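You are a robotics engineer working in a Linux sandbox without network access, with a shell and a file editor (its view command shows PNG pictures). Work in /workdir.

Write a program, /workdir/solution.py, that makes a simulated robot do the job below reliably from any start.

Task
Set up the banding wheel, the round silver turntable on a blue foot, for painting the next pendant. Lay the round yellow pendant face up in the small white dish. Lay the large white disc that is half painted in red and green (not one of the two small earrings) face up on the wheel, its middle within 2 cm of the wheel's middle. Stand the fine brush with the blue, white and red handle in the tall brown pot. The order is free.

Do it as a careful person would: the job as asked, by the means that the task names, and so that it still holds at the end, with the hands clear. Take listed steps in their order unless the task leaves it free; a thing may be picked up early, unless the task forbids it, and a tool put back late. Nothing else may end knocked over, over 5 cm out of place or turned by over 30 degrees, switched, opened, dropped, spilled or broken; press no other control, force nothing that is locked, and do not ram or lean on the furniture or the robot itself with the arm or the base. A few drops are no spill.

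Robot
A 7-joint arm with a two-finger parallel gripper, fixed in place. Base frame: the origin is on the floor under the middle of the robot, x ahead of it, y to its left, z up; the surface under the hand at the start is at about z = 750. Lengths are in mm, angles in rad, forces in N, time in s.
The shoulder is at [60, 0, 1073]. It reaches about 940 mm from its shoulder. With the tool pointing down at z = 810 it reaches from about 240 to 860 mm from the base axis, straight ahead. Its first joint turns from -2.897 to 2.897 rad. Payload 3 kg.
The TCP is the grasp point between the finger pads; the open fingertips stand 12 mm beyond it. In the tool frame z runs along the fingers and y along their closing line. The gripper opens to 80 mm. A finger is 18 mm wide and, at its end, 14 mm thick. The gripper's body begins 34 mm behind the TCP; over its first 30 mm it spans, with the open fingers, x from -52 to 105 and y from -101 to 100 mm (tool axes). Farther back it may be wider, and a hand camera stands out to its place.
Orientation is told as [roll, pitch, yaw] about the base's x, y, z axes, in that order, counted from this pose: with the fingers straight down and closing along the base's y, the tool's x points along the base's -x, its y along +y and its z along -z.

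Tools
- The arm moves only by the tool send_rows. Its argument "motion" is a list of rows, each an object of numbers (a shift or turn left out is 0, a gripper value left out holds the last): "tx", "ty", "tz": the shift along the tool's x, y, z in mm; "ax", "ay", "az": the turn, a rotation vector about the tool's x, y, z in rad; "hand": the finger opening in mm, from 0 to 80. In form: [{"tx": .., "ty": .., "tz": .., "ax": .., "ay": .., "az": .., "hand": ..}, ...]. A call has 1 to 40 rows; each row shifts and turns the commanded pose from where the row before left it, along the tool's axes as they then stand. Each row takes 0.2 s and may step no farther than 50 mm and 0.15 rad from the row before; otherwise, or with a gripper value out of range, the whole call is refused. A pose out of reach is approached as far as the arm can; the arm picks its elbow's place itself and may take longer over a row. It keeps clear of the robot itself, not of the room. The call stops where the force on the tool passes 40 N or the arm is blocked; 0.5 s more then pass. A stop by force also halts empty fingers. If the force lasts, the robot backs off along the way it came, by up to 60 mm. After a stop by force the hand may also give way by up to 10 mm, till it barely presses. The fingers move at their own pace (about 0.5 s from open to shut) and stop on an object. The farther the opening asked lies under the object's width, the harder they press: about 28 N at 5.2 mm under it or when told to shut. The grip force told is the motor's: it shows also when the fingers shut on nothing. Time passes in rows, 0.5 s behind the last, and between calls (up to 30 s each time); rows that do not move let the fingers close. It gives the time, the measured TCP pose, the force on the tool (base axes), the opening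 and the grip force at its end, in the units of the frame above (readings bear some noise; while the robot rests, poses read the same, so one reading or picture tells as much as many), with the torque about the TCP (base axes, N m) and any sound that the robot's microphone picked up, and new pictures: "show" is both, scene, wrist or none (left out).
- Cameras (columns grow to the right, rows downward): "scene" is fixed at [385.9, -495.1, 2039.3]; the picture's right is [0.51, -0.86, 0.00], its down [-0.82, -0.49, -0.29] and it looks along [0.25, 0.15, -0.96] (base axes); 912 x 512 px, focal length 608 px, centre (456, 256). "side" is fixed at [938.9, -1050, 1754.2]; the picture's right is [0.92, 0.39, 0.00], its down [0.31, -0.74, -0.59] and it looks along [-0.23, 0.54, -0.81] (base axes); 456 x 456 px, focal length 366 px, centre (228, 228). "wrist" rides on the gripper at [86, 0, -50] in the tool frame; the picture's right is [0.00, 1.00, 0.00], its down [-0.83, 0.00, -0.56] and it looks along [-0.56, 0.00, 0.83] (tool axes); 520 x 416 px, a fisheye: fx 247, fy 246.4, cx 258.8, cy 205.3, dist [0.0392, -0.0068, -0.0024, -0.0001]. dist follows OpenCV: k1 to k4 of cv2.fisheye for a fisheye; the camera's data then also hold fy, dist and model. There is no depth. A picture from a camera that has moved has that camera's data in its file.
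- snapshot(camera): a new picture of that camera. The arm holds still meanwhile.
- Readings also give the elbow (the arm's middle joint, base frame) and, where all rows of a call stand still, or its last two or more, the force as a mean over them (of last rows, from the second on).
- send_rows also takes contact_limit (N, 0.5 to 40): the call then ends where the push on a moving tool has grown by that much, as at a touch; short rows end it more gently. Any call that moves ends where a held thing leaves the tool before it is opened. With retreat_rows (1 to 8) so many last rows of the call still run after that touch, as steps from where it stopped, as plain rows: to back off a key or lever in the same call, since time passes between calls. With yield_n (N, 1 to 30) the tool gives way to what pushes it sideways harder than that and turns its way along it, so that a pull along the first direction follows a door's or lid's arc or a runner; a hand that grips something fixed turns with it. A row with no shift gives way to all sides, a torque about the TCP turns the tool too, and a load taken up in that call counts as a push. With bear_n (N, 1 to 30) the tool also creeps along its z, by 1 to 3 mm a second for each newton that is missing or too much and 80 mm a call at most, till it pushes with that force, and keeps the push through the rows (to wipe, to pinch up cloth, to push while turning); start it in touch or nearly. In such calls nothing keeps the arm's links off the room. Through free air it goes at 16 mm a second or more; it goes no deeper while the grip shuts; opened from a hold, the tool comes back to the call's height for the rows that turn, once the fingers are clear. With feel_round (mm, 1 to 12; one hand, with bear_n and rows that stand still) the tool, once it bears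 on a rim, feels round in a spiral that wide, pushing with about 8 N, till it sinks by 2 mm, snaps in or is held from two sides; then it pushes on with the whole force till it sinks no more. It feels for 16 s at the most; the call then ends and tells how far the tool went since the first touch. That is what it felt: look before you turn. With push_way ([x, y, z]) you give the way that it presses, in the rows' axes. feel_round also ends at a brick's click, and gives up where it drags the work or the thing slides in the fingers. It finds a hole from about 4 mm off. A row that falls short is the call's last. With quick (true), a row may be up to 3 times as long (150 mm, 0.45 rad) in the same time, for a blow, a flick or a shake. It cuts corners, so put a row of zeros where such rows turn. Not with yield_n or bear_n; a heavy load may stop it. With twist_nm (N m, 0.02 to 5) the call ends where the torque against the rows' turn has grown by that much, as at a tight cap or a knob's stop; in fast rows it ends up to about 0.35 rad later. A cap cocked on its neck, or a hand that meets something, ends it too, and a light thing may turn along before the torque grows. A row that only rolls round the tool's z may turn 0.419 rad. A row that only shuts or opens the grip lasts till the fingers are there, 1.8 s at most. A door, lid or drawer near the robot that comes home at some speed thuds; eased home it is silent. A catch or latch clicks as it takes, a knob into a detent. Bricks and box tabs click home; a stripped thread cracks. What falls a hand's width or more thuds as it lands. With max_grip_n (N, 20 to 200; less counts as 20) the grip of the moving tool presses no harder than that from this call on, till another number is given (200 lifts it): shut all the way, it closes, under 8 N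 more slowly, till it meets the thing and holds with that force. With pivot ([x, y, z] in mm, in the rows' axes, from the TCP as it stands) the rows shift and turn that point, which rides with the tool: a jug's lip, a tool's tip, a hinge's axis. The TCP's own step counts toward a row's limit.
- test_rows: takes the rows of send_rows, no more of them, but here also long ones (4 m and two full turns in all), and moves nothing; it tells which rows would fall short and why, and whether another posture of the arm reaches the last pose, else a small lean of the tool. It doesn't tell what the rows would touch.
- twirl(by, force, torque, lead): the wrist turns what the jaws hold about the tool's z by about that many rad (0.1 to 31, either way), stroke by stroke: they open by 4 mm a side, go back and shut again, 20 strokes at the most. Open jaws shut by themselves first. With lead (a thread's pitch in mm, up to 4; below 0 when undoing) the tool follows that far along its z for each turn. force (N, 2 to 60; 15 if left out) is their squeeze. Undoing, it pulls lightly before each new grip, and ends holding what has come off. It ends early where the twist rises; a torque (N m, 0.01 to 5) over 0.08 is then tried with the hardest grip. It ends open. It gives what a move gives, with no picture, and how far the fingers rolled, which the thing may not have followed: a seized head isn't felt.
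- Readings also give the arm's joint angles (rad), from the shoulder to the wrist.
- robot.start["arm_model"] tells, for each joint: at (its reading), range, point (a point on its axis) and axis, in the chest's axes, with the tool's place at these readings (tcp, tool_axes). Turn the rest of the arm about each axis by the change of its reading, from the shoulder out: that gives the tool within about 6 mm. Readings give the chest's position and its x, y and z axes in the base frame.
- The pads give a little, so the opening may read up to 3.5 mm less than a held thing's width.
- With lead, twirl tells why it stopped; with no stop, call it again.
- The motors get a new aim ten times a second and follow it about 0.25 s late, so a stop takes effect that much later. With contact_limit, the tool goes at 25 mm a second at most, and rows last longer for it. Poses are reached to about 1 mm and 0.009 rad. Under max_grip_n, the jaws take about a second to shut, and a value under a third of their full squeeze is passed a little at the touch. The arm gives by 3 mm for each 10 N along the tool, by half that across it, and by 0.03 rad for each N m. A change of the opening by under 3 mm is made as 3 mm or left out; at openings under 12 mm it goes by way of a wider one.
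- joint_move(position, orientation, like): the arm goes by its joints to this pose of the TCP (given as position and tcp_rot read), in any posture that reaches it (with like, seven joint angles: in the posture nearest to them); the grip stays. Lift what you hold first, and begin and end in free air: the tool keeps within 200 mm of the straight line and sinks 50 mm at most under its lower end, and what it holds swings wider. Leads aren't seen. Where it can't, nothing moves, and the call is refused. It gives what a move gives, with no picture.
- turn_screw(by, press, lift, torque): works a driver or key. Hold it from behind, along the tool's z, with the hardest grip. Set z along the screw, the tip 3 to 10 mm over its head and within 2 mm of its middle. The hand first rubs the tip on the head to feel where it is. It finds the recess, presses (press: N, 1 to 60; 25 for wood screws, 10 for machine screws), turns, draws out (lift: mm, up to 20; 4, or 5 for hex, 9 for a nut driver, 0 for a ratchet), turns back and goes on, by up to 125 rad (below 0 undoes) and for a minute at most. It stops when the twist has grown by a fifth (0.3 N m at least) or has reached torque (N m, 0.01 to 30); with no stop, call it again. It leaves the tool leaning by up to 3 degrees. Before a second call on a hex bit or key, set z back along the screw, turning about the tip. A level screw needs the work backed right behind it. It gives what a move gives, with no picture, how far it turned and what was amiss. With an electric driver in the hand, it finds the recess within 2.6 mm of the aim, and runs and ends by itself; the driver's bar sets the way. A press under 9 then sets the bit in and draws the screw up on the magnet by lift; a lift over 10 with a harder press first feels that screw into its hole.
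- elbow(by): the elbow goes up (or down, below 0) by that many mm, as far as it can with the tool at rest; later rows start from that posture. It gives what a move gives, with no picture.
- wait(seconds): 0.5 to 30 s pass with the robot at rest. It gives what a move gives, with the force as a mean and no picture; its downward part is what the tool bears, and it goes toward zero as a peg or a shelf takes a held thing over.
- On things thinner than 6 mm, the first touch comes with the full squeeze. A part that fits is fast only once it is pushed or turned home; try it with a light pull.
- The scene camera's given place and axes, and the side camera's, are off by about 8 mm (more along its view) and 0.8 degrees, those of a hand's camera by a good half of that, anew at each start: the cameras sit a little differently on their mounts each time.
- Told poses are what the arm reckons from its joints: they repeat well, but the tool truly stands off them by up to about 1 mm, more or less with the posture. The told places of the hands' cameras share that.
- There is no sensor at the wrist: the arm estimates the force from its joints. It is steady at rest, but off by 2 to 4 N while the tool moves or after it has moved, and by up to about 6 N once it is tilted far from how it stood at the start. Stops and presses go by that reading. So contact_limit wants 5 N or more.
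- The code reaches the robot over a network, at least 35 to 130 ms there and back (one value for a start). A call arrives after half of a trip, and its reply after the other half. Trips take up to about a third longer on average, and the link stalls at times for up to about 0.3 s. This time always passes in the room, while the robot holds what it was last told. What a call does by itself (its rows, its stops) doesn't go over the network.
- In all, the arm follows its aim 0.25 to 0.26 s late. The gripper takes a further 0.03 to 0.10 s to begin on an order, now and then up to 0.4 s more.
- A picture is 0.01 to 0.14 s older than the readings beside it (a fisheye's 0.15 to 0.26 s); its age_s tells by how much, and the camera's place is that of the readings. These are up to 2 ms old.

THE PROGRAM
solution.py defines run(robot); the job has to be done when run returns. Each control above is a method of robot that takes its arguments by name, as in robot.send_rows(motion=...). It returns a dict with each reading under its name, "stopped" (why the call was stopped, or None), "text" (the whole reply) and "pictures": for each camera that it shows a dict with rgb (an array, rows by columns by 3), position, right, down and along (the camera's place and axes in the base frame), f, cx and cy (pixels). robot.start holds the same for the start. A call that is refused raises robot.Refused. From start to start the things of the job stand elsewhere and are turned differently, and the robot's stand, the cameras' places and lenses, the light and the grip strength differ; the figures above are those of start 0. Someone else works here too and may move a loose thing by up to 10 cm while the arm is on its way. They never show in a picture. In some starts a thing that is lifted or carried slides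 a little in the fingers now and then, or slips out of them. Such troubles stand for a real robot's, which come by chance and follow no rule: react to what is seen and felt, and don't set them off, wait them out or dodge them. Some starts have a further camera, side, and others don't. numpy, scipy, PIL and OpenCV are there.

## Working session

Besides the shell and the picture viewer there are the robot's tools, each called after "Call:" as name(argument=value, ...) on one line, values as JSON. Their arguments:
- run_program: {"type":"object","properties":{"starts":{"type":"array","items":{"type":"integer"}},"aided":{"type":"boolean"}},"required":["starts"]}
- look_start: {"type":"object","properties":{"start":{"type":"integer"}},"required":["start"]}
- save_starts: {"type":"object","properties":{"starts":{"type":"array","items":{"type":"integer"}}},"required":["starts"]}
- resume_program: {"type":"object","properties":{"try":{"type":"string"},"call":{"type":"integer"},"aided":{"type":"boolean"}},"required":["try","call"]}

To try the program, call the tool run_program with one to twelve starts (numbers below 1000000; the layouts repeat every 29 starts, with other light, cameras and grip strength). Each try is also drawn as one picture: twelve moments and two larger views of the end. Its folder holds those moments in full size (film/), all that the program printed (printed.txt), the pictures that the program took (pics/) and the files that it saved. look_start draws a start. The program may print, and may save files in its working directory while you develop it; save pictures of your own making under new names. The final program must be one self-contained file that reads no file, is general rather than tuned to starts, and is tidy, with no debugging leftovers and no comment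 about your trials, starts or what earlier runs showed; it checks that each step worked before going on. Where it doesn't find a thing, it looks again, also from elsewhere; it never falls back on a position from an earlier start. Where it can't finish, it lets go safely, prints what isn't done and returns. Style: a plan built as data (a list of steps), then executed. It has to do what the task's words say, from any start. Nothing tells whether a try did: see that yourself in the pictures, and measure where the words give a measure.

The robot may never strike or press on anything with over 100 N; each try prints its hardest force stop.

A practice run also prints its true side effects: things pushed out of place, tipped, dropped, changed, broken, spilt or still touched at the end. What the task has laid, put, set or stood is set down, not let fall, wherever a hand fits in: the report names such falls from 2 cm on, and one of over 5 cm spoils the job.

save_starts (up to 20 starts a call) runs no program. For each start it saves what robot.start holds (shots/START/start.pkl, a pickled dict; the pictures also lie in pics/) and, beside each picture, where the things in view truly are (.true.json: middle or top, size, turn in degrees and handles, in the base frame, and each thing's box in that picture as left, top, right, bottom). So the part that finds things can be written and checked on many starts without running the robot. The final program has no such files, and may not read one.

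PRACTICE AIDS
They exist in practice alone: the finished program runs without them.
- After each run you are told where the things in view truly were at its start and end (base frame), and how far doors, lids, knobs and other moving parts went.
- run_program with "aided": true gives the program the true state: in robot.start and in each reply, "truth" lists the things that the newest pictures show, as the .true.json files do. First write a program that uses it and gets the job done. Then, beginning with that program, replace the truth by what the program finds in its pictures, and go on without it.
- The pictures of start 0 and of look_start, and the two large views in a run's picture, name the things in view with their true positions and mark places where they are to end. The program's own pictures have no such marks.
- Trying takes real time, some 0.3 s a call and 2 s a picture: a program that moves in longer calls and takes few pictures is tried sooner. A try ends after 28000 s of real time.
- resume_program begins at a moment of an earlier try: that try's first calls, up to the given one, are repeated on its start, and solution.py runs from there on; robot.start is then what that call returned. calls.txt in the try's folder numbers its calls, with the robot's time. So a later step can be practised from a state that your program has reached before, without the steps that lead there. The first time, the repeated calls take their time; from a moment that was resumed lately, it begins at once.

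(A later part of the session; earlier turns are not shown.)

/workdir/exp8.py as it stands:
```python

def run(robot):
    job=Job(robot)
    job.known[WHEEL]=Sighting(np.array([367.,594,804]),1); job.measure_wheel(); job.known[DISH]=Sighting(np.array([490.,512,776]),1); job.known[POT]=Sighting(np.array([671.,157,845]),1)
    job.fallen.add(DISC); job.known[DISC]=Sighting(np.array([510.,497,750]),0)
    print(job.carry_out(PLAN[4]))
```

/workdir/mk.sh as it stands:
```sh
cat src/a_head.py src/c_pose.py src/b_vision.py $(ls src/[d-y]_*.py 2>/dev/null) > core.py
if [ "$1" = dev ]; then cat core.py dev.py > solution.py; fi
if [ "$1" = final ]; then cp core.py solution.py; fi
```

```bash
cd /workdir && cat src/h_job.py
```

```text
# ------------------------------------------------------------------------------------------------ the job

IN_DISH, ON_WHEEL = 14.0, 12.0    # how far from its holder's middle a pendant may lie
HOVER = 14.0                      # how high over its holder a pendant comes in


def yaws_at(point):
    """The yaws that the wrist allows above this point, each with a small cost for being near its limits."""
    return [(0.3 * (turn - 0.6) ** 2, bearing(point) + turn) for turn in np.arange(-1.8, 3.4, 0.15)]


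def pinch(point, ground, yaw, tilt):
    """The pose at which the fingertips touch the ground on both sides of a point."""
    nip = Pose(np.zeros(3), yaw, tilt).to_base(NIP - [6 * np.sign(tilt), 0, 0])
    return Pose(at_height(point - nip, ground + 0.5 + 12 * np.cos(tilt) + 9 * abs(np.sin(tilt))), yaw, tilt)


def holding(point, yaw, tilt):
    """The pose at which the fingertips hold a thin thing at this point."""
    return Pose(point - Pose(np.zeros(3), yaw, tilt).to_base(NIP), yaw, tilt)


def brush_pinch(centre, along, place, tilt, reverse=False):
    """The pinch at a place on the lying brush, with the camera toward the bristles unless reversed."""
    point = centre + place * along
    yaw = wrap(angle_of(along if reverse else -along), bearing(point) - 2.35)
    return pinch(point, centre[2] - BRUSH.height, yaw, tilt)


# Grips on the brush as (cost, place, tilt, reverse). Only those near the ferrule let the handle reach the pot's
# floor; the others serve to shift the brush to where the hand has room for such a grip.
STANDING_GRIPS = [(abs(place - 52) / 6 + 10 * abs(tilt + 0.2), place, tilt, False)
                  for place in (46, 52, 57) for tilt in (-0.1, -0.2, -0.28)]
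SHIFTING_GRIPS = [(14 + abs(place) / 25 + 6 * abs(tilt), place, tilt, reverse) for reverse in (False, True)
                  for place in range(-65, 60, 8) for tilt in (-0.2, 0.0, 0.2, 0.35, 0.5)]


class Job(Bench):
    """The steps of the job and their checks."""

    def __init__(self, robot):
        super().__init__(robot)
        self.measured = False
        self.taken_from = None
        self.level_tilt = 0.0    # the hand's tilt at which the held pendant lies level
        self.brush_fell = False

    def measure_wheel(self):
        """Finds the wheel, and from three views of its edge how the wrist camera truly sits."""
        centre = self.locate(WHEEL).centre
        views = [self.view, self.look_at(centre + 45 * UP, -1.3), self.look_at(centre - 15 * UP, 1.4)]
        sightings = [self.spot(view, WHEEL, centre) for view in views]
        if None in sightings:
            raise Trouble("the wheel's edge does not show")
        mount_error, centre, misfit = fit_mount(views, [sighting.edge for sighting in sightings], centre)
        self.measured = misfit < 1.0
        if self.measured:
            self.mount_error, self.known[WHEEL] = mount_error, Sighting(centre, 1.0)

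    def pick_up(self, thing, sighting, grasp):
        """Goes down on the thing, sees that it is still there, and grips it."""
        self.travel(grasp)
        self.arm.set_fingers(thing.opening)
        seen_here_before = any(apart(failed.point, grasp.point) < 30 for failed in self.failed_grasps)
        self.failed_grasps.append(grasp)
        if self.arm.lower(grasp.shifted(35 * UP)) > 4:
            raise Trouble(f"the hand met something above the {thing.name}")
        now = self.spot(self.look(), thing, sighting.centre)
        if not (apart(now.centre, sighting.centre) < 9 if now else seen_here_before):
            raise Trouble(f"the {thing.name} has moved")
        if self.arm.lower(grasp, beyond=4) > 2:
            raise Trouble(f"the hand met something beside the {thing.name}")
        self.arm.grip(thing)
        self.taken_from, self.failed_grasps = grasp, []

    def put_down(self, pose):
        self.travel(pose)
        self.set_down(pose)

    def set_down(self, pose):
        """Lowers the load onto the bare surface at this pose and lets go."""
        self.arm.lower(pose, beyond=4)
        self.let_go(self.arm.load.opening)

    def let_go(self, opening):
        self.arm.set_fingers(opening)
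        self.travel(self.arm.pose)

    def take_flat(self, thing, sighting, clutter):
        """Picks up a pendant by its edge.

        On the wheel the fingers close along a spoke, so that it does not turn; on a leaning pendant they close
        along its level diameter.
        """
        ground = sighting.centre[2] - thing.height
        under = WHEEL if sighting.centre[2] > WHEEL_TOP else None
        spoke = sighting.centre - self.known[WHEEL].centre if under else np.zeros(3)
        options = []
        for cost, yaw in yaws_at(sighting.centre):
            cost += abs(heading(yaw) @ spoke) / 4 + 50 * abs(heading(yaw) @ sighting.tip)
            for tilt in (0.0, -0.15, -0.27, 0.15, 0.3, 0.4, 0.48, 0.54, 0.6, 0.68):
                grasp = pinch(sighting.centre, ground, yaw, tilt)
                level_tilt = tilt - heading(yaw + np.pi / 2) @ sighting.tip
                options.append((cost + 6 * (abs(tilt) + abs(level_tilt)) + 40 * max(0.0, -0.27 - level_tilt)
                                + self.rate(grasp, thing.opening, clutter, under), grasp, level_tilt))
        grasp, self.level_tilt = self.choose(options, f"the {thing.name}")
        self.pick_up(thing, sighting, grasp)

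    def layings(self, holder, opening, leans, stand_offs):
        """Options for the pose that sets the held pendant on the holder's middle, with the shift to come in from."""
        centre = self.known[holder].centre
        for (cost, yaw), (ahead, left) in product(yaws_at(centre), stand_offs):
            beside = ahead * heading(yaw) + left * heading(yaw + np.pi / 2) + (WHEEL_TOP - centre[2] + HOVER) * UP
            cost += self.route(self.arm.pose.point, centre + beside)[0]
            for lean in leans:
                pose = pinch(centre, centre[2], yaw, self.level_tilt + lean)
                rating = sum(self.rate(pose.shifted(share * beside), opening, None, holder) for share in (0, 0.5, 1))
                yield cost + 20 * abs(lean) + rating, pose, beside

    def lay_flat(self, thing, holder, spread, leans, stand_offs):
        """Sets the held pendant down on the middle of the holder, leaning it by one of leans if need be.

        The hand first looks from one of the stand-offs (ahead, to the left), and comes in low from there.
        """
        opening = 2 * thing.radius + spread
        for _ in range(5):
            centre = self.known[holder].centre
            pose, beside = self.choose(self.layings(holder, opening, leans, stand_offs), f"the {holder.name}")
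            self.travel(pose.shifted(beside))
            now = self.spot(self.look(), holder, centre) or self.locate(holder)
            if apart(now.centre, centre) > 8 or apart(self.arm.pose.point, pose.point + beside) > 8:
                continue
            pose = pose.shifted(now.centre - centre)
            self.arm.move(pose.shifted(beside), pose.shifted(HOVER * UP))
            if (rim_is_there(self.look(), holder, now.centre) and -8 < self.arm.lower(pose, beyond=9) < 10
                    and rim_is_there(self.look(), holder, now.centre)):
                self.let_go(opening)
                self.known[thing] = Sighting(now.centre, 0.0)
                return
        raise Trouble(f"the {thing.name} could not be set down on the {holder.name}")

    def turn_over(self, thing):
        """Draws the held pendant, front edge dipped, over the wheel's rim, which swivels it between the pads."""
        centre, rim = self.known[WHEEL].centre, WHEEL.radius
        marks = ((rim + thing.radius + 8, 12, 0.7), (rim + 0.75 * thing.radius, 12, 0.7), (rim, 19, 0.7),
                 (rim - 30, 19, 0.7), (0, HOVER, 0.0))
        options = []
        for cost, yaw in yaws_at(centre):
            way = [holding(centre - short * heading(yaw) + above * UP, yaw, tilt) for short, above, tilt in marks]
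            options.append((cost + sum(self.rate(pose, thing.opening, None, WHEEL) for pose in way), *way))
        first, *sweep = self.choose(options, "the wheel's rim")
        self.travel(first)
        if self.arm.lower(first) > 3 or not all(self.arm.send(self.arm.rows([pose], 4.0, 0.06), contact_limit=15)
                                                for pose in sweep):
            raise Trouble(f"the {thing.name} caught on the wheel")
        self.set_down(pinch(centre, WHEEL_TOP, first.yaw, 0.0))
        self.known[thing] = Sighting(centre, 0.0)

    def survey_face_up(self, thing):
        """Surveys a pendant; one that fell on its face is first turned over onto the wheel."""
        for _ in range(3):
            sighting, clutter = self.survey(thing)
            if sighting.face_up:
                return sighting, clutter
            self.take_flat(thing, sighting, clutter)
            self.turn_over(thing)
        raise Trouble(f"the {thing.name} still lies face down")

    def lay_pendant(self):
        pendant, clutter = self.survey_face_up(PENDANT)
        if apart(pendant.centre, self.known[DISH].centre) > IN_DISH:
            self.take_flat(PENDANT, pendant, clutter)
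            self.lay_flat(PENDANT, DISH, spread=6, leans=(0.0, -0.15, 0.15, -0.3, 0.3), stand_offs=[(95, 0)])

    def lay_disc(self):
        if PENDANT in self.known and self.ground(self.known[PENDANT].centre) == WHEEL_TOP:
            raise Trouble("the wheel is not free")
        disc, clutter = self.survey_face_up(DISC)
        to_middle = at_height(self.known[WHEEL].centre - disc.centre, 0)
        if np.linalg.norm(to_middle) < ON_WHEEL:
            return
        self.take_flat(DISC, disc, clutter)
        if disc.centre[2] > WHEEL_TOP:
            self.arm.move(self.taken_from.shifted(HOVER * UP), self.taken_from.shifted(to_middle + HOVER * UP))
            self.set_down(self.taken_from.shifted(to_middle))
            self.known[DISC] = Sighting(disc.centre + to_middle, 0.0)
        else:
            self.lay_flat(DISC, WHEEL, spread=12, leans=(0.0,), stand_offs=[(50, 115), (50, -115)])

    def lies_on(self, thing, holder, within):
        """Whether the thing shows its painted face in the middle of the holder."""
        for view in self.views_of(holder):
            centre = self.known[holder].centre
            sighting = self.spot(view, thing, centre)
            if sighting:
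                return sighting.face_up and apart(sighting.centre, centre) < within
        return False

    def take_brush(self):
        """Picks up the brush near its ferrule, if need be after shifting it; returns the place held."""
        for _ in range(3):
            brush, clutter = self.survey(BRUSH)
            options = []
            for cost, *grip in STANDING_GRIPS + SHIFTING_GRIPS:
                grasp = brush_pinch(brush.centre, brush.along, *grip)
                options.append((cost + self.rate(grasp, BRUSH.opening, clutter, WHEEL), grasp, (cost, *grip)))
            grasp, grip = self.choose(options, "the brush")
            self.hang = 0.0
            if grip in STANDING_GRIPS:
                self.pick_up(BRUSH, brush, grasp)
                return grip[1]
            rest, self.known[BRUSH] = self.choose(self.brush_rests(brush, clutter, grip[1:]), "a free place")
            self.pick_up(BRUSH, brush, grasp)
            self.put_down(rest)
        raise Trouble("the brush lies where the hand cannot take it by its front end")

    def brush_rests(self, brush, clutter, grip):
        """Options for laying the brush, held by this grip, on bare table nearby with room for a standing grip."""
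        rests = [Sighting(centre, 0.0, along=heading(bearing(centre) + np.pi + turn))
                 for centre in level_grid(at_height(brush.centre, TABLE + BRUSH.height), 160, 20).reshape(-1, 3)
                 for turn in np.linspace(-1.5, 1.5, 7)]
        taken = clutter.at(np.array([BRUSH.footprint(rest, 14) for rest in rests])).sum(1)
        costs = 2 * taken + [apart(rest.centre, brush.centre) / 40 for rest in rests]
        for index in np.argsort(costs)[:400]:
            rest = rests[index]
            if self.room_for(BRUSH.footprint(rest, 14)) > 15:
                pose, regrasp = (brush_pinch(rest.centre, rest.along, *each) for each in (grip, (52, -0.2)))
                yield (costs[index] + sum(self.rate(each, BRUSH.opening + 6, clutter) for each in (pose, regrasp)),
                       pose, rest)

    def insertions(self, pot, held):
        """Options for the pose at which the handle's end stands on the pot's floor and the brush leans a little."""
        for _, yaw in yaws_at(pot):
            for lean in (0.15, 0.25, 0.35, 0.0, -0.15, -0.3):
                pose = Pose(np.zeros(3), yaw, np.pi / 2 - lean - held.droop)
                foot = at_height(pot, TABLE + FLOOR) + heading(yaw) * POT.height * np.tan(lean) / 2
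                pose = pose.shifted(foot - pose.to_base(held.end))
                turn = yaw - bearing(pot)
                cost = 12 * abs(lean - 0.15) + 4 * pose.tilt * min(abs(turn + 1.6), abs(turn - 2.3) + 0.3)
                if -0.05 < pose.tilt < 1.3:
                    yield cost + self.rate(pose, 30), pose

    def stand_brush(self):
        """Turns the brush upright short of the pot, looks at both, and stands it on the pot's floor."""
        fell, self.brush_fell = self.brush_fell, False
        if fell and self.brush_stands():
            return
        held = HeldBrush(self.take_brush(), -self.taken_from.tilt)
        self.hang, aimed = BRUSH.half_length + held.place + NIP[2], False
        for _ in range(8):
            centre, end = self.known[POT].centre, held.end
            pose, = self.choose(self.insertions(centre, held), "the pot")
            above = pose.shifted(centre + 30 * UP - pose.to_base(end))
            if not aimed:
                self.travel(above.shifted(120 * heading(pose.yaw)).drawn_in(max(570, apart(centre, SHOULDER) - 130)))
                held.watch(self.look())
                aimed = self.spot(self.view, POT, centre) or self.locate(POT)
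                continue
            self.travel(above)
            held.watch(self.look())
            if np.linalg.norm(held.end - end) > 15:
                continue
            aimed = (pot_is_there(self.view, centre) and self.arm.lower(pose, beyond=9) < 25
                     and pot_is_there(self.look(), centre))
            if aimed:
                self.arm.set_fingers(30)
                self.skyline = TABLE + FLOOR + 2 * BRUSH.half_length
                self.arm.move(self.arm.pose.shifted(-80 * pose.axes[:, 2]))
                return
        raise Trouble("the brush could not be stood in the pot")

    def brush_stands(self):
        return any(brush_stands_in(view, self.known[POT].centre) for view in self.views_of(POT))

    def note_fall(self, thing):
        self.known[thing] = Sighting(at_height(self.arm.pose.point, TABLE), 0.0)
        if thing is BRUSH:
            self.brush_fell = True
        else:
            self.fallen.add(thing)

    def back_off(self, goal=None):
        """Lays any load back where it came from, and lifts the hand clear or takes it to the goal."""
        try:
            if self.arm.load:
                self.put_down(self.taken_from)
            self.travel(goal or self.arm.pose)
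        except (Trouble, self.robot.Refused) as trouble:
            print(f"While backing off: {trouble}")
            if isinstance(trouble, Slip):
                self.note_fall(trouble.thing)

    def carry_out(self, step):
        """Does the step till its check holds or patience runs out; tells whether it holds."""
        patience = 12
        while patience > 0:
            patience -= 1
            try:
                step.do(self)
                if step.holds(self):
                    return True
                print(f"Again ({step.what}): the check failed")
            except (Trouble, self.robot.Refused) as trouble:
                print(f"Again ({step.what}): {trouble}")
                if isinstance(trouble, Missing):
                    patience -= 4
                if isinstance(trouble, Slip):
                    self.note_fall(trouble.thing)
                self.back_off()
        return False

    def still_holds(self, step):
        try:
            return step.holds(self)
        except (Trouble, self.robot.Refused):
            self.back_off()
            return False


@dataclass(frozen=True)
class Step:
    what: str
    do: Callable
    holds: Callable


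PLAN = [
    Step("measure the wheel", Job.measure_wheel, lambda job: job.measured),
    Step("find the dish", lambda job: job.locate(DISH), lambda job: DISH in job.known),
    Step("find the pot", lambda job: job.locate(POT), lambda job: POT in job.known),
    Step("lay the yellow pendant in the dish", Job.lay_pendant, lambda job: job.lies_on(PENDANT, DISH, IN_DISH)),
    Step("lay the half-painted disc on the wheel", Job.lay_disc, lambda job: job.lies_on(DISC, WHEEL, ON_WHEEL)),
    Step("stand the fine brush in the pot", Job.stand_brush, Job.brush_stands),
]


def run(robot):
    job = Job(robot)
    done = [job.carry_out(step) for step in PLAN]
    done = [worked and (job.still_holds(step) or job.carry_out(step)) for step, worked in zip(PLAN, done)]
    job.back_off(job.home)
    for step, worked in zip(PLAN, done):
        if not worked:
            print(f"Not done: {step.what}")
```

```bash
cd /workdir && sh mk.sh && cat core.py exp8.py dev.py > solution.py && python3 -c "import solution" && sed -n 55,66p runs/034_start106/calls.txt
```

```text
55 109.4 s send_rows
56 110.2 s send_rows
57 111.8 s send_rows
58 111.9 s test_rows
59 116.5 s send_rows
60 117.7 s send_rows
61 120.1 s send_rows
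62 120.9 s send_rows
63 121.6 s snapshot
64 121.7 s snapshot
65 123.5 s send_rows
66 124.3 s send_rows
```

Call:
resume_program(try="runs/034_start106", call=60, aided=true)

```text
start 106: the program ran to its end; ended at 186 s after 29 calls; force stops 0; side effects: none; picture: runs/035_start106/film.png
truly, at the start (base frame, mm): yellow pendant middle [382.0, 561.0, 805.0], turned -89.0 degrees; mixing dish middle [490.0, 511.0, 763.0], turned -136.0 degrees; half-painted pendant middle [643.0, 394.0, 751.0], turned -30.0 degrees; banding wheel top top [367.0, 594.0, 804.0], turned -45.0 degrees; fine paint brush middle [853.0, 118.0, 753.0], turned 162.0 degrees; brush pot middle [671.0, 157.0, 797.0], turned 38.0 degrees; bangle stand middle [1317.0, 200.0, 865.0], turned -45.0 degrees
truly, at the end (base frame, mm): yellow pendant middle [490.0, 512.0, 755.0], turned 43.0 degrees; mixing dish middle [490.0, 512.0, 763.0], turned -137.0 degrees; half-painted pendant middle [368.0, 594.0, 805.0], turned -64.0 degrees; banding wheel top top [367.0, 594.0, 804.0], turned -47.0 degrees; fine paint brush middle [853.0, 118.0, 753.0], turned 162.0 degrees; brush pot middle [671.0, 157.0, 797.0], turned 38.0 degrees; bangle stand middle [1317.0, 200.0, 865.0], turned -45.0 degrees; banding wheel middle [367.0, 594.0, 798.0], turned to -2.1 degrees (shut 0.0, open 360.0); banding wheel base middle [367.0, 594.0, 768.0], turned -45.0 degrees; pencil middle [254.0, 566.0, 754.0], turned -41.0 degrees; round pendant blank middle [516.0, 686.0, 751.0], turned -30.0 degrees; sanding block middle [382.0, 778.0, 765.0], turned 39.0 degrees; square pendant blank middle [558.0, 573.0, 752.0], turned -39.0 degrees; resin brush middle [497.0, 405.0, 753.0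], turned -49.0 degrees; flat paint brush middle [474.0, 382.0, 754.0], turned -53.0 degrees; square pendant blank middle [611.0, 640.0, 752.0], turned -54.0 degrees
truly, parts that move: banding wheel turns from 0 (shut) to 360 (open) degrees: -0 at the start, -3.6 to 0.7 on the way, -2.1 at the end
True
```

```bash
cd /workdir && cat runs/035_start106/log.txt
```

```text
  t 120.5 11  [365.2 590.2 904. ] [0. 0.] w 80.0 0.1 F [1.2, 0.4, -1.2]   q3 0.447
LOOK 0
 spot banding wheel (array([370.3, 600.4, 804. ]), 0.96, '', '')
  t 124.7 13  [368.4 596.9 948.7] [-75.   0.] w 80.0 0.0 F [-1.0, 0.5, -0.2]   q3 0.239
LOOK 1
  t 130.9 24  [367.4 594.1 894.5] [80.  0.] w 80.0 0.1 F [-0.2, 0.5, 1.3]   q3 0.656
LOOK 2
 fit_mount [array([ 2.089e+00,  5.170e-01,  4.419e+00,  7.000e-03,  6.000e-03,
       -1.000e-03]), array([367.897, 594.37 , 804.   ]), np.float64(0.32)]
  t 135.6 16  [495.3 480.8 894.7] [ 0. -0.] w 80.0 0.0 F [-0.4, 1.7, 0.0]   q3 0.342
LOOK 3
 spot half-painted disc (array([544.9, 488.5, 768.4]), 0.95, '', array([0.19, 0.44, 0.  ]))
 spot half-painted disc (array([545. , 488.5, 768.3]), 0.94, '', array([0.19, 0.44, 0.  ]))
  t 141.6 13  [534.6 478.7 895.1] [-75.  -0.] w 80.0 0.1 F [-0.5, 0.1, 0.0]   q3 0.084
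LOOK 4
 spot half-painted disc (array([544.6, 489.1, 769.2]), 0.98, '', array([0.19, 0.47, 0.  ]))
  t 148.6 24  [535.1 477.9 894.9] [80.  0.] w 80.0 0.0 F [0.2, 1.8, 0.1]   q3 0.576
LOOK 5
 spot half-painted disc (array([544.9, 488.8, 768.5]), 0.85, '', array([0.19, 0.44, 0.  ]))
CHOOSE the half-painted disc cost 6.9 rank 0 [549. 487. 779.] [112.   9.] stretch 599 
  t 152.7 7  [549.1 487.2 878.8] [112.   8.] w 80.0 0.1 F [-1.5, -0.8, 0.9]   q3 0.572
  t 155.9 13 guard [550.  486.5 813.9] [112.   8.] w 80.0 0.0 F [-0.8, 1.6, 1.5]   q3 0.511
LOOK 6
 spot half-painted disc (array([549.4, 482.4, 779.2]), 0.74, '', array([0.74, 0.5 , 0.  ]))
  t 160.8 13 guard [548.5 487.4 775.5] [112.   9.] w 80.0 0.0 F [-1.7, 0.8, 1.8]   q3 0.471
  t 162.3 3  [548.4 487.3 775.3] [112.   9.] w 65.0 23.8 F [-1.8, 0.8, 1.9]   q3 0.471
CHOOSE the banding wheel cost 17.2 rank 0 [367. 595. 819.] [129.  38.] stretch 526 
  t 168.1 25  [341.1 472.2 879.6] [132.  37.] w 65.0 23.6 F [-0.5, 1.1, -0.1]   q3 0.555
 spot banding wheel (array([368.6, 594.5, 804. ]), 0.77, '', '')
 spot white dish (array([490.8, 511.1, 776. ]), 0.99, '', '')
LOOK 7
 spot banding wheel (array([368.6, 594.5, 804. ]), 0.77, '', '')
  t 172.3 13  [367.6 594.1 833.4] [129.  38.] w 65.0 23.7 F [-1.4, 0.9, 0.4]   q3 0.522
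 spot banding wheel (array([368.6, 594.4, 804. ]), 0.45, '', '')
 spot white dish (array([489.7, 512.4, 776. ]), 0.9, '', '')
LOOK 8
 rim_is_there 1.0
  t 175.9 13 guard [368.  594.5 818.9] [129.  37.] w 65.0 24.0 F [-1.1, 0.8, 0.9] stopped in row 11: touch   q3 0.51
 spot banding wheel (array([368.8, 594.5, 804. ]), 0.42, '', '')
 spot white dish (array([489.5, 512.6, 776. ]), 0.86, '', '')
LOOK 9
 rim_is_there 1.0
  t 177.8 1  [368.  594.5 818.9] [129.  37.] w 78.0 0.0 F [-1.3, 0.9, 0.8]   q3 0.51
  t 180.3 10  [367.4 594.3 879.6] [129.  37.] w 78.0 0.1 F [-1.4, 2.0, -1.0]   q3 0.56
  t 185.1 21  [367.5 590.8 904.2] [-0.  0.] w 78.0 0.2 F [-1.6, 0.3, -1.4]   q3 0.564
LOOK 10
 spot banding wheel (array([367.9, 594.4, 804. ]), 1.0, '', '')
 spot half-painted disc (array([367.7, 594.5, 807. ]), 0.94, '', '')
PRINT True
```

View /workdir/runs/035_start106/film.png

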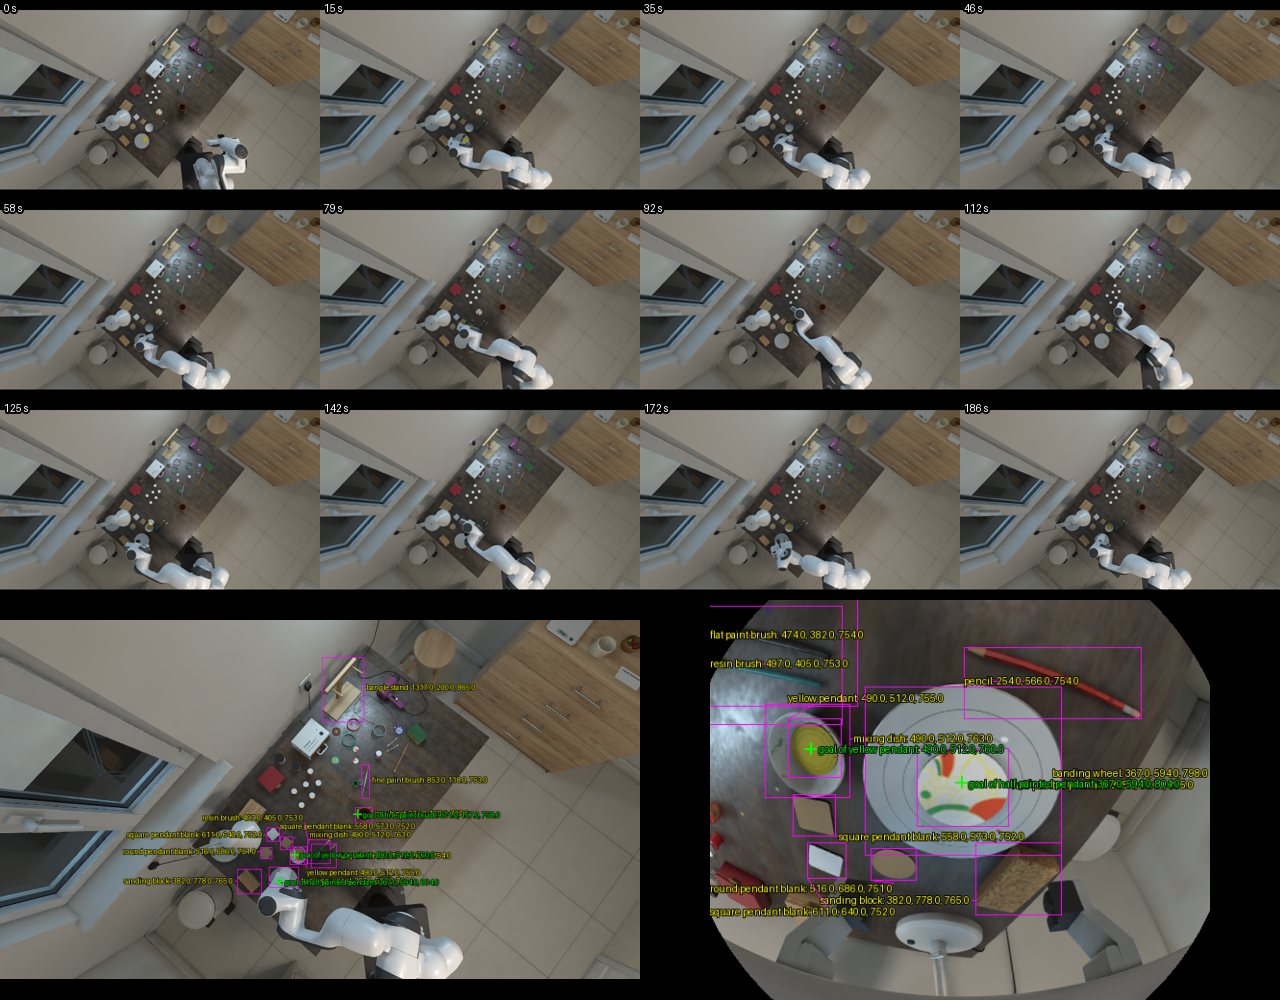

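```bash
cd /workdir && sh mk.sh dev
```

```text
(no output)
```

Call:
run_program(starts=[104,106,112,113,114,115,116,117], aided=true)

```text
start 104: the program ran to its end; ended at 214 s after 103 calls; force stops 0; side effects: none; picture: runs/036_start104/film.png
truly, at the start (base frame, mm): yellow pendant middle [332.0, 595.0, 805.0], turned -62.0 degrees; mixing dish middle [575.0, 432.0, 763.0], turned 140.0 degrees; half-painted pendant middle [899.0, 236.0, 751.0], turned 40.0 degrees; banding wheel top top [368.0, 594.0, 804.0], turned -45.0 degrees; fine paint brush middle [853.0, 117.0, 753.0], turned 162.0 degrees; brush pot middle [619.0, 287.0, 797.0], turned -160.0 degrees; bangle stand middle [1317.0, 200.0, 865.0], turned -45.0 degrees; flat paint brush middle [474.0, 382.0, 754.0], turned -53.0 degrees; resin brush middle [497.0, 405.0, 753.0], turned -49.0 degrees
truly, at the end (base frame, mm): yellow pendant middle [575.0, 431.0, 755.0], turned -13.0 degrees; mixing dish middle [574.0, 431.0, 763.0], turned 140.0 degrees; half-painted pendant middle [367.0, 595.0, 805.0], turned -163.0 degrees; banding wheel top top [368.0, 594.0, 804.0], turned -48.0 degrees; fine paint brush middle [607.0, 306.0, 835.0], turned 116.0 degrees; brush pot middle [619.0, 287.0, 797.0], turned -160.0 degrees; bangle stand middle [1317.0, 200.0, 865.0], turned -45.0 degrees; flat paint brush middle [474.0, 382.0, 754.0], turned -53.0 degrees; resin brush middle [497.0, 405.0, 753.0], turned -49.0 degrees
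truly, parts that move: banding wheel turns from 0 (shut) to 360 (open) degrees: -0 at the start, -3.2 to -0 on the way, -3 at the end

start 106: the program ran to its end; ended at 460 s after 197 calls; force stops 0; side effects: flat brush tipped; flat brush was pushed out of place; picture: runs/036_start106/film.png
truly, at the start (base frame, mm): yellow pendant middle [382.0, 561.0, 805.0], turned -89.0 degrees; mixing dish middle [490.0, 511.0, 763.0], turned -136.0 degrees; half-painted pendant middle [643.0, 394.0, 751.0], turned -30.0 degrees; banding wheel top top [367.0, 594.0, 804.0], turned -45.0 degrees; fine paint brush middle [853.0, 118.0, 753.0], turned 162.0 degrees; brush pot middle [671.0, 157.0, 797.0], turned 38.0 degrees; bangle stand middle [1317.0, 200.0, 865.0], turned -45.0 degrees
truly, at the end (base frame, mm): yellow pendant middle [487.0, 510.0, 755.0], turned -171.0 degrees; mixing dish middle [487.0, 510.0, 763.0], turned -137.0 degrees; half-painted pendant middle [370.0, 595.0, 805.0], turned 27.0 degrees; banding wheel top top [367.0, 594.0, 804.0], turned -44.0 degrees; fine paint brush middle [711.0, 100.0, 834.0], turned 92.0 degrees; brush pot middle [713.0, 77.0, 797.0], turned 42.0 degrees; bangle stand middle [1317.0, 200.0, 865.0], turned -45.0 degrees
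truly, parts that move: banding wheel turns from 0 (shut) to 360 (open) degrees: -0 at the start, -0.2 to 1.3 on the way, 1.3 at the end
Again (lay the half-painted disc on the wheel): the half-painted disc left the fingers
Again (lay the half-painted disc on the wheel): the fingers closed to 0 mm, which is not the half-painted disc
Again (lay the half-painted disc on the wheel): the fingers closed to 0 mm, which is not the half-painted disc
Again (lay the half-painted disc on the wheel): the hand met something beside the half-painted disc
Again (lay the half-painted disc on the wheel): the hand met something beside the half-painted disc
Again (lay the half-painted disc on the wheel): the hand met something beside the half-painted disc

start 112: the program ran to its end; ended at 234 s after 114 calls; force stops 0; side effects: none; picture: runs/036_start112/film.png
truly, at the start (base frame, mm): yellow pendant middle [309.0, 665.0, 805.0], turned -132.0 degrees; mixing dish middle [614.0, 428.0, 763.0], turned 49.0 degrees; half-painted pendant middle [585.0, 287.0, 751.0], turned 5.0 degrees; banding wheel top top [332.0, 629.0, 804.0], turned -45.0 degrees; fine paint brush middle [817.0, 153.0, 753.0], turned 162.0 degrees; brush pot middle [723.0, 321.0, 797.0], turned -128.0 degrees; bangle stand middle [1282.0, 236.0, 865.0], turned -45.0 degrees; flat paint brush middle [438.0, 417.0, 754.0], turned -53.0 degrees
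truly, at the end (base frame, mm): yellow pendant middle [614.0, 428.0, 755.0], turned -176.0 degrees; mixing dish middle [614.0, 428.0, 763.0], turned 49.0 degrees; half-painted pendant middle [332.0, 631.0, 805.0], turned -18.0 degrees; banding wheel top top [332.0, 630.0, 804.0], turned -44.0 degrees; fine paint brush middle [719.0, 342.0, 834.0], turned 106.0 degrees; brush pot middle [723.0, 321.0, 797.0], turned -128.0 degrees; bangle stand middle [1282.0, 236.0, 865.0], turned -45.0 degrees; flat paint brush middle [438.0, 417.0, 754.0], turned -53.0 degrees
truly, parts that move: banding wheel turns from 0 (shut) to 360 (open) degrees: 0 at the start, 0 to 1.1 on the way, 1.1 at the end
Again (lay the yellow pendant in the dish): the yellow pendant has moved
Again (lay the yellow pendant in the dish): the yellow pendant left the fingers

start 113: the program ran to its end; ended at 252 s after 112 calls; force stops 0; side effects: none; picture: runs/036_start113/film.png
truly, at the start (base frame, mm): yellow pendant middle [747.0, 199.0, 805.0], turned -67.0 degrees; mixing dish middle [786.0, -191.0, 763.0], turned 168.0 degrees; half-painted pendant middle [710.0, -314.0, 751.0], turned 59.0 degrees; banding wheel top top [730.0, 210.0, 804.0], turned -90.0 degrees; fine paint brush middle [736.0, -470.0, 753.0], turned 117.0 degrees; brush pot middle [822.0, -329.0, 797.0], turned 131.0 degrees; bangle stand middle [1122.0, -740.0, 865.0], turned -90.0 degrees; flat paint brush middle [655.0, -15.0, 754.0], turned -98.0 degrees; resin brush middle [688.0, -15.0, 753.0], turned -94.0 degrees; banding wheel middle [730.0, 210.0, 798.0], turned to 0.0 degrees (shut 0.0, open 360.0)
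truly, at the end (base frame, mm): yellow pendant middle [786.0, -191.0, 755.0], turned -54.0 degrees; mixing dish middle [786.0, -191.0, 763.0], turned 168.0 degrees; half-painted pendant middle [729.0, 210.0, 805.0], turned 33.0 degrees; banding wheel top top [730.0, 210.0, 804.0], turned -89.0 degrees; fine paint brush middle [828.0, -351.0, 834.0], turned -76.0 degrees; brush pot middle [822.0, -329.0, 797.0], turned 131.0 degrees; bangle stand middle [1122.0, -740.0, 865.0], turned -90.0 degrees; flat paint brush middle [655.0, -15.0, 754.0], turned -98.0 degrees; resin brush middle [688.0, -15.0, 753.0], turned -94.0 degrees; banding wheel middle [730.0, 210.0, 798.0], turned to 1.0 degrees (shut 0.0, open 360.0)
truly, parts that move: banding wheel turns from 0 (shut) to 360 (open) degrees: 0 at the start, -0.4 to 1 on the way, 1 at the end

start 114: the program ran to its end; ended at 216 s after 104 calls; force stops 0; side effects: none; picture: runs/036_start114/film.png
truly, at the start (base frame, mm): yellow pendant middle [360.0, 652.0, 805.0], turned 16.0 degrees; mixing dish middle [580.0, 455.0, 763.0], turned -137.0 degrees; half-painted pendant middle [755.0, 293.0, 751.0], turned -105.0 degrees; banding wheel top top [332.0, 629.0, 804.0], turned -45.0 degrees; fine paint brush middle [817.0, 153.0, 753.0], turned 162.0 degrees; brush pot middle [612.0, 182.0, 797.0], turned 63.0 degrees; bangle stand middle [1239.0, 281.0, 865.0], turned -44.0 degrees; flat paint brush middle [438.0, 417.0, 754.0], turned -53.0 degrees; resin brush middle [462.0, 441.0, 753.0], turned -49.0 degrees
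truly, at the end (base frame, mm): yellow pendant middle [581.0, 456.0, 755.0], turned 10.0 degrees; mixing dish middle [581.0, 455.0, 763.0], turned -137.0 degrees; half-painted pendant middle [331.0, 630.0, 805.0], turned -175.0 degrees; banding wheel top top [332.0, 630.0, 804.0], turned -46.0 degrees; fine paint brush middle [602.0, 202.0, 835.0], turned 105.0 degrees; brush pot middle [612.0, 182.0, 797.0], turned 63.0 degrees; bangle stand middle [1239.0, 281.0, 865.0], turned -44.0 degrees; flat paint brush middle [438.0, 417.0, 754.0], turned -53.0 degrees; resin brush middle [462.0, 441.0, 753.0], turned -49.0 degrees
truly, parts that move: banding wheel turns from 0 (shut) to 360 (open) degrees: 0 at the start, -1.1 to 1 on the way, -1.1 at the end
Again (lay the half-painted disc on the wheel): the half-painted disc left the fingers

start 115: the program ran to its end; ended at 189 s after 91 calls; force stops 0; side effects: none; picture: runs/036_start115/film.png
truly, at the start (base frame, mm): yellow pendant middle [595.0, 262.0, 805.0], turned 167.0 degrees; mixing dish middle [709.0, -46.0, 763.0], turned -107.0 degrees; half-painted pendant middle [552.0, -219.0, 751.0], turned 111.0 degrees; banding wheel top top [630.0, 260.0, 804.0], turned -90.0 degrees; fine paint brush middle [636.0, -420.0, 753.0], turned 117.0 degrees; brush pot middle [566.0, -108.0, 797.0], turned -179.0 degrees; bangle stand middle [1056.0, -709.0, 865.0], turned -99.0 degrees
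truly, at the end (base frame, mm): yellow pendant middle [709.0, -46.0, 755.0], turned 170.0 degrees; mixing dish middle [709.0, -46.0, 763.0], turned -107.0 degrees; half-painted pendant middle [629.0, 262.0, 805.0], turned 48.0 degrees; banding wheel top top [630.0, 260.0, 804.0], turned -89.0 degrees; fine paint brush middle [639.0, -120.0, 835.0], turned 71.0 degrees; brush pot middle [634.0, -142.0, 797.0], turned 179.0 degrees; bangle stand middle [1056.0, -709.0, 865.0], turned -99.0 degrees
truly, parts that move: banding wheel turns from 0 (shut) to 360 (open) degrees: -0 at the start, -0.8 to 1.5 on the way, 1.4 at the end

start 116: the program ran to its end; ended at 203 s after 96 calls; force stops 0; side effects: none; picture: runs/036_start116/film.png
truly, at the start (base frame, mm): yellow pendant middle [655.0, 236.0, 805.0], turned 12.0 degrees; mixing dish middle [701.0, -107.0, 763.0], turned 32.0 degrees; half-painted pendant middle [532.0, -430.0, 751.0], turned 31.0 degrees; banding wheel top top [630.0, 210.0, 804.0], turned -90.0 degrees; fine paint brush middle [636.0, -470.0, 753.0], turned 117.0 degrees; brush pot middle [608.0, -334.0, 797.0], turned 69.0 degrees; bangle stand middle [1022.0, -740.0, 865.0], turned -90.0 degrees; pencil middle [530.0, 270.0, 754.0], turned -86.0 degrees; banding wheel middle [630.0, 210.0, 798.0], turned to 0.0 degrees (shut 0.0, open 360.0); banding wheel base middle [630.0, 210.0, 768.0], turned -90.0 degrees
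truly, at the end (base frame, mm): yellow pendant middle [701.0, -107.0, 755.0], turned -41.0 degrees; mixing dish middle [701.0, -107.0, 763.0], turned 32.0 degrees; half-painted pendant middle [631.0, 211.0, 805.0], turned 25.0 degrees; banding wheel top top [630.0, 210.0, 804.0], turned -81.0 degrees; fine paint brush middle [587.0, -240.0, 835.0], turned 57.0 degrees; brush pot middle [573.0, -257.0, 797.0], turned 72.0 degrees; bangle stand middle [1022.0, -740.0, 865.0], turned -90.0 degrees; pencil middle [530.0, 270.0, 754.0], turned -86.0 degrees; banding wheel middle [630.0, 210.0, 798.0], turned to 8.9 degrees (shut 0.0, open 360.0); banding wheel base middle [630.0, 210.0, 768.0], turned -90.0 degrees
truly, parts that move: banding wheel turns from 0 (shut) to 360 (open) degrees: 0 at the start, 0 to 9 on the way, 8.9 at the end

start 117: the program ran to its end; ended at 188 s after 89 calls; force stops 0; side effects: none; picture: runs/036_start117/film.png
truly, at the start (base frame, mm): yellow pendant middle [402.0, 654.0, 805.0], turned -116.0 degrees; mixing dish middle [608.0, 471.0, 763.0], turned -30.0 degrees; half-painted pendant middle [722.0, 361.0, 751.0], turned 96.0 degrees; banding wheel top top [403.0, 629.0, 804.0], turned -45.0 degrees; fine paint brush middle [888.0, 153.0, 753.0], turned 162.0 degrees; brush pot middle [603.0, 271.0, 797.0], turned 102.0 degrees; bangle stand middle [1352.0, 235.0, 865.0], turned -45.0 degrees
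truly, at the end (base frame, mm): yellow pendant middle [608.0, 471.0, 755.0], turned 178.0 degrees; mixing dish middle [608.0, 471.0, 763.0], turned -30.0 degrees; half-painted pendant middle [403.0, 629.0, 805.0], turned 7.0 degrees; banding wheel top top [403.0, 629.0, 804.0], turned -49.0 degrees; fine paint brush middle [599.0, 293.0, 835.0], turned 110.0 degrees; brush pot middle [603.0, 271.0, 797.0], turned 101.0 degrees; bangle stand middle [1352.0, 235.0, 865.0], turned -45.0 degrees
truly, parts that move: banding wheel turns from 0 (shut) to 360 (open) degrees: 0 at the start, -4 to 1.2 on the way, -4 at the end
```

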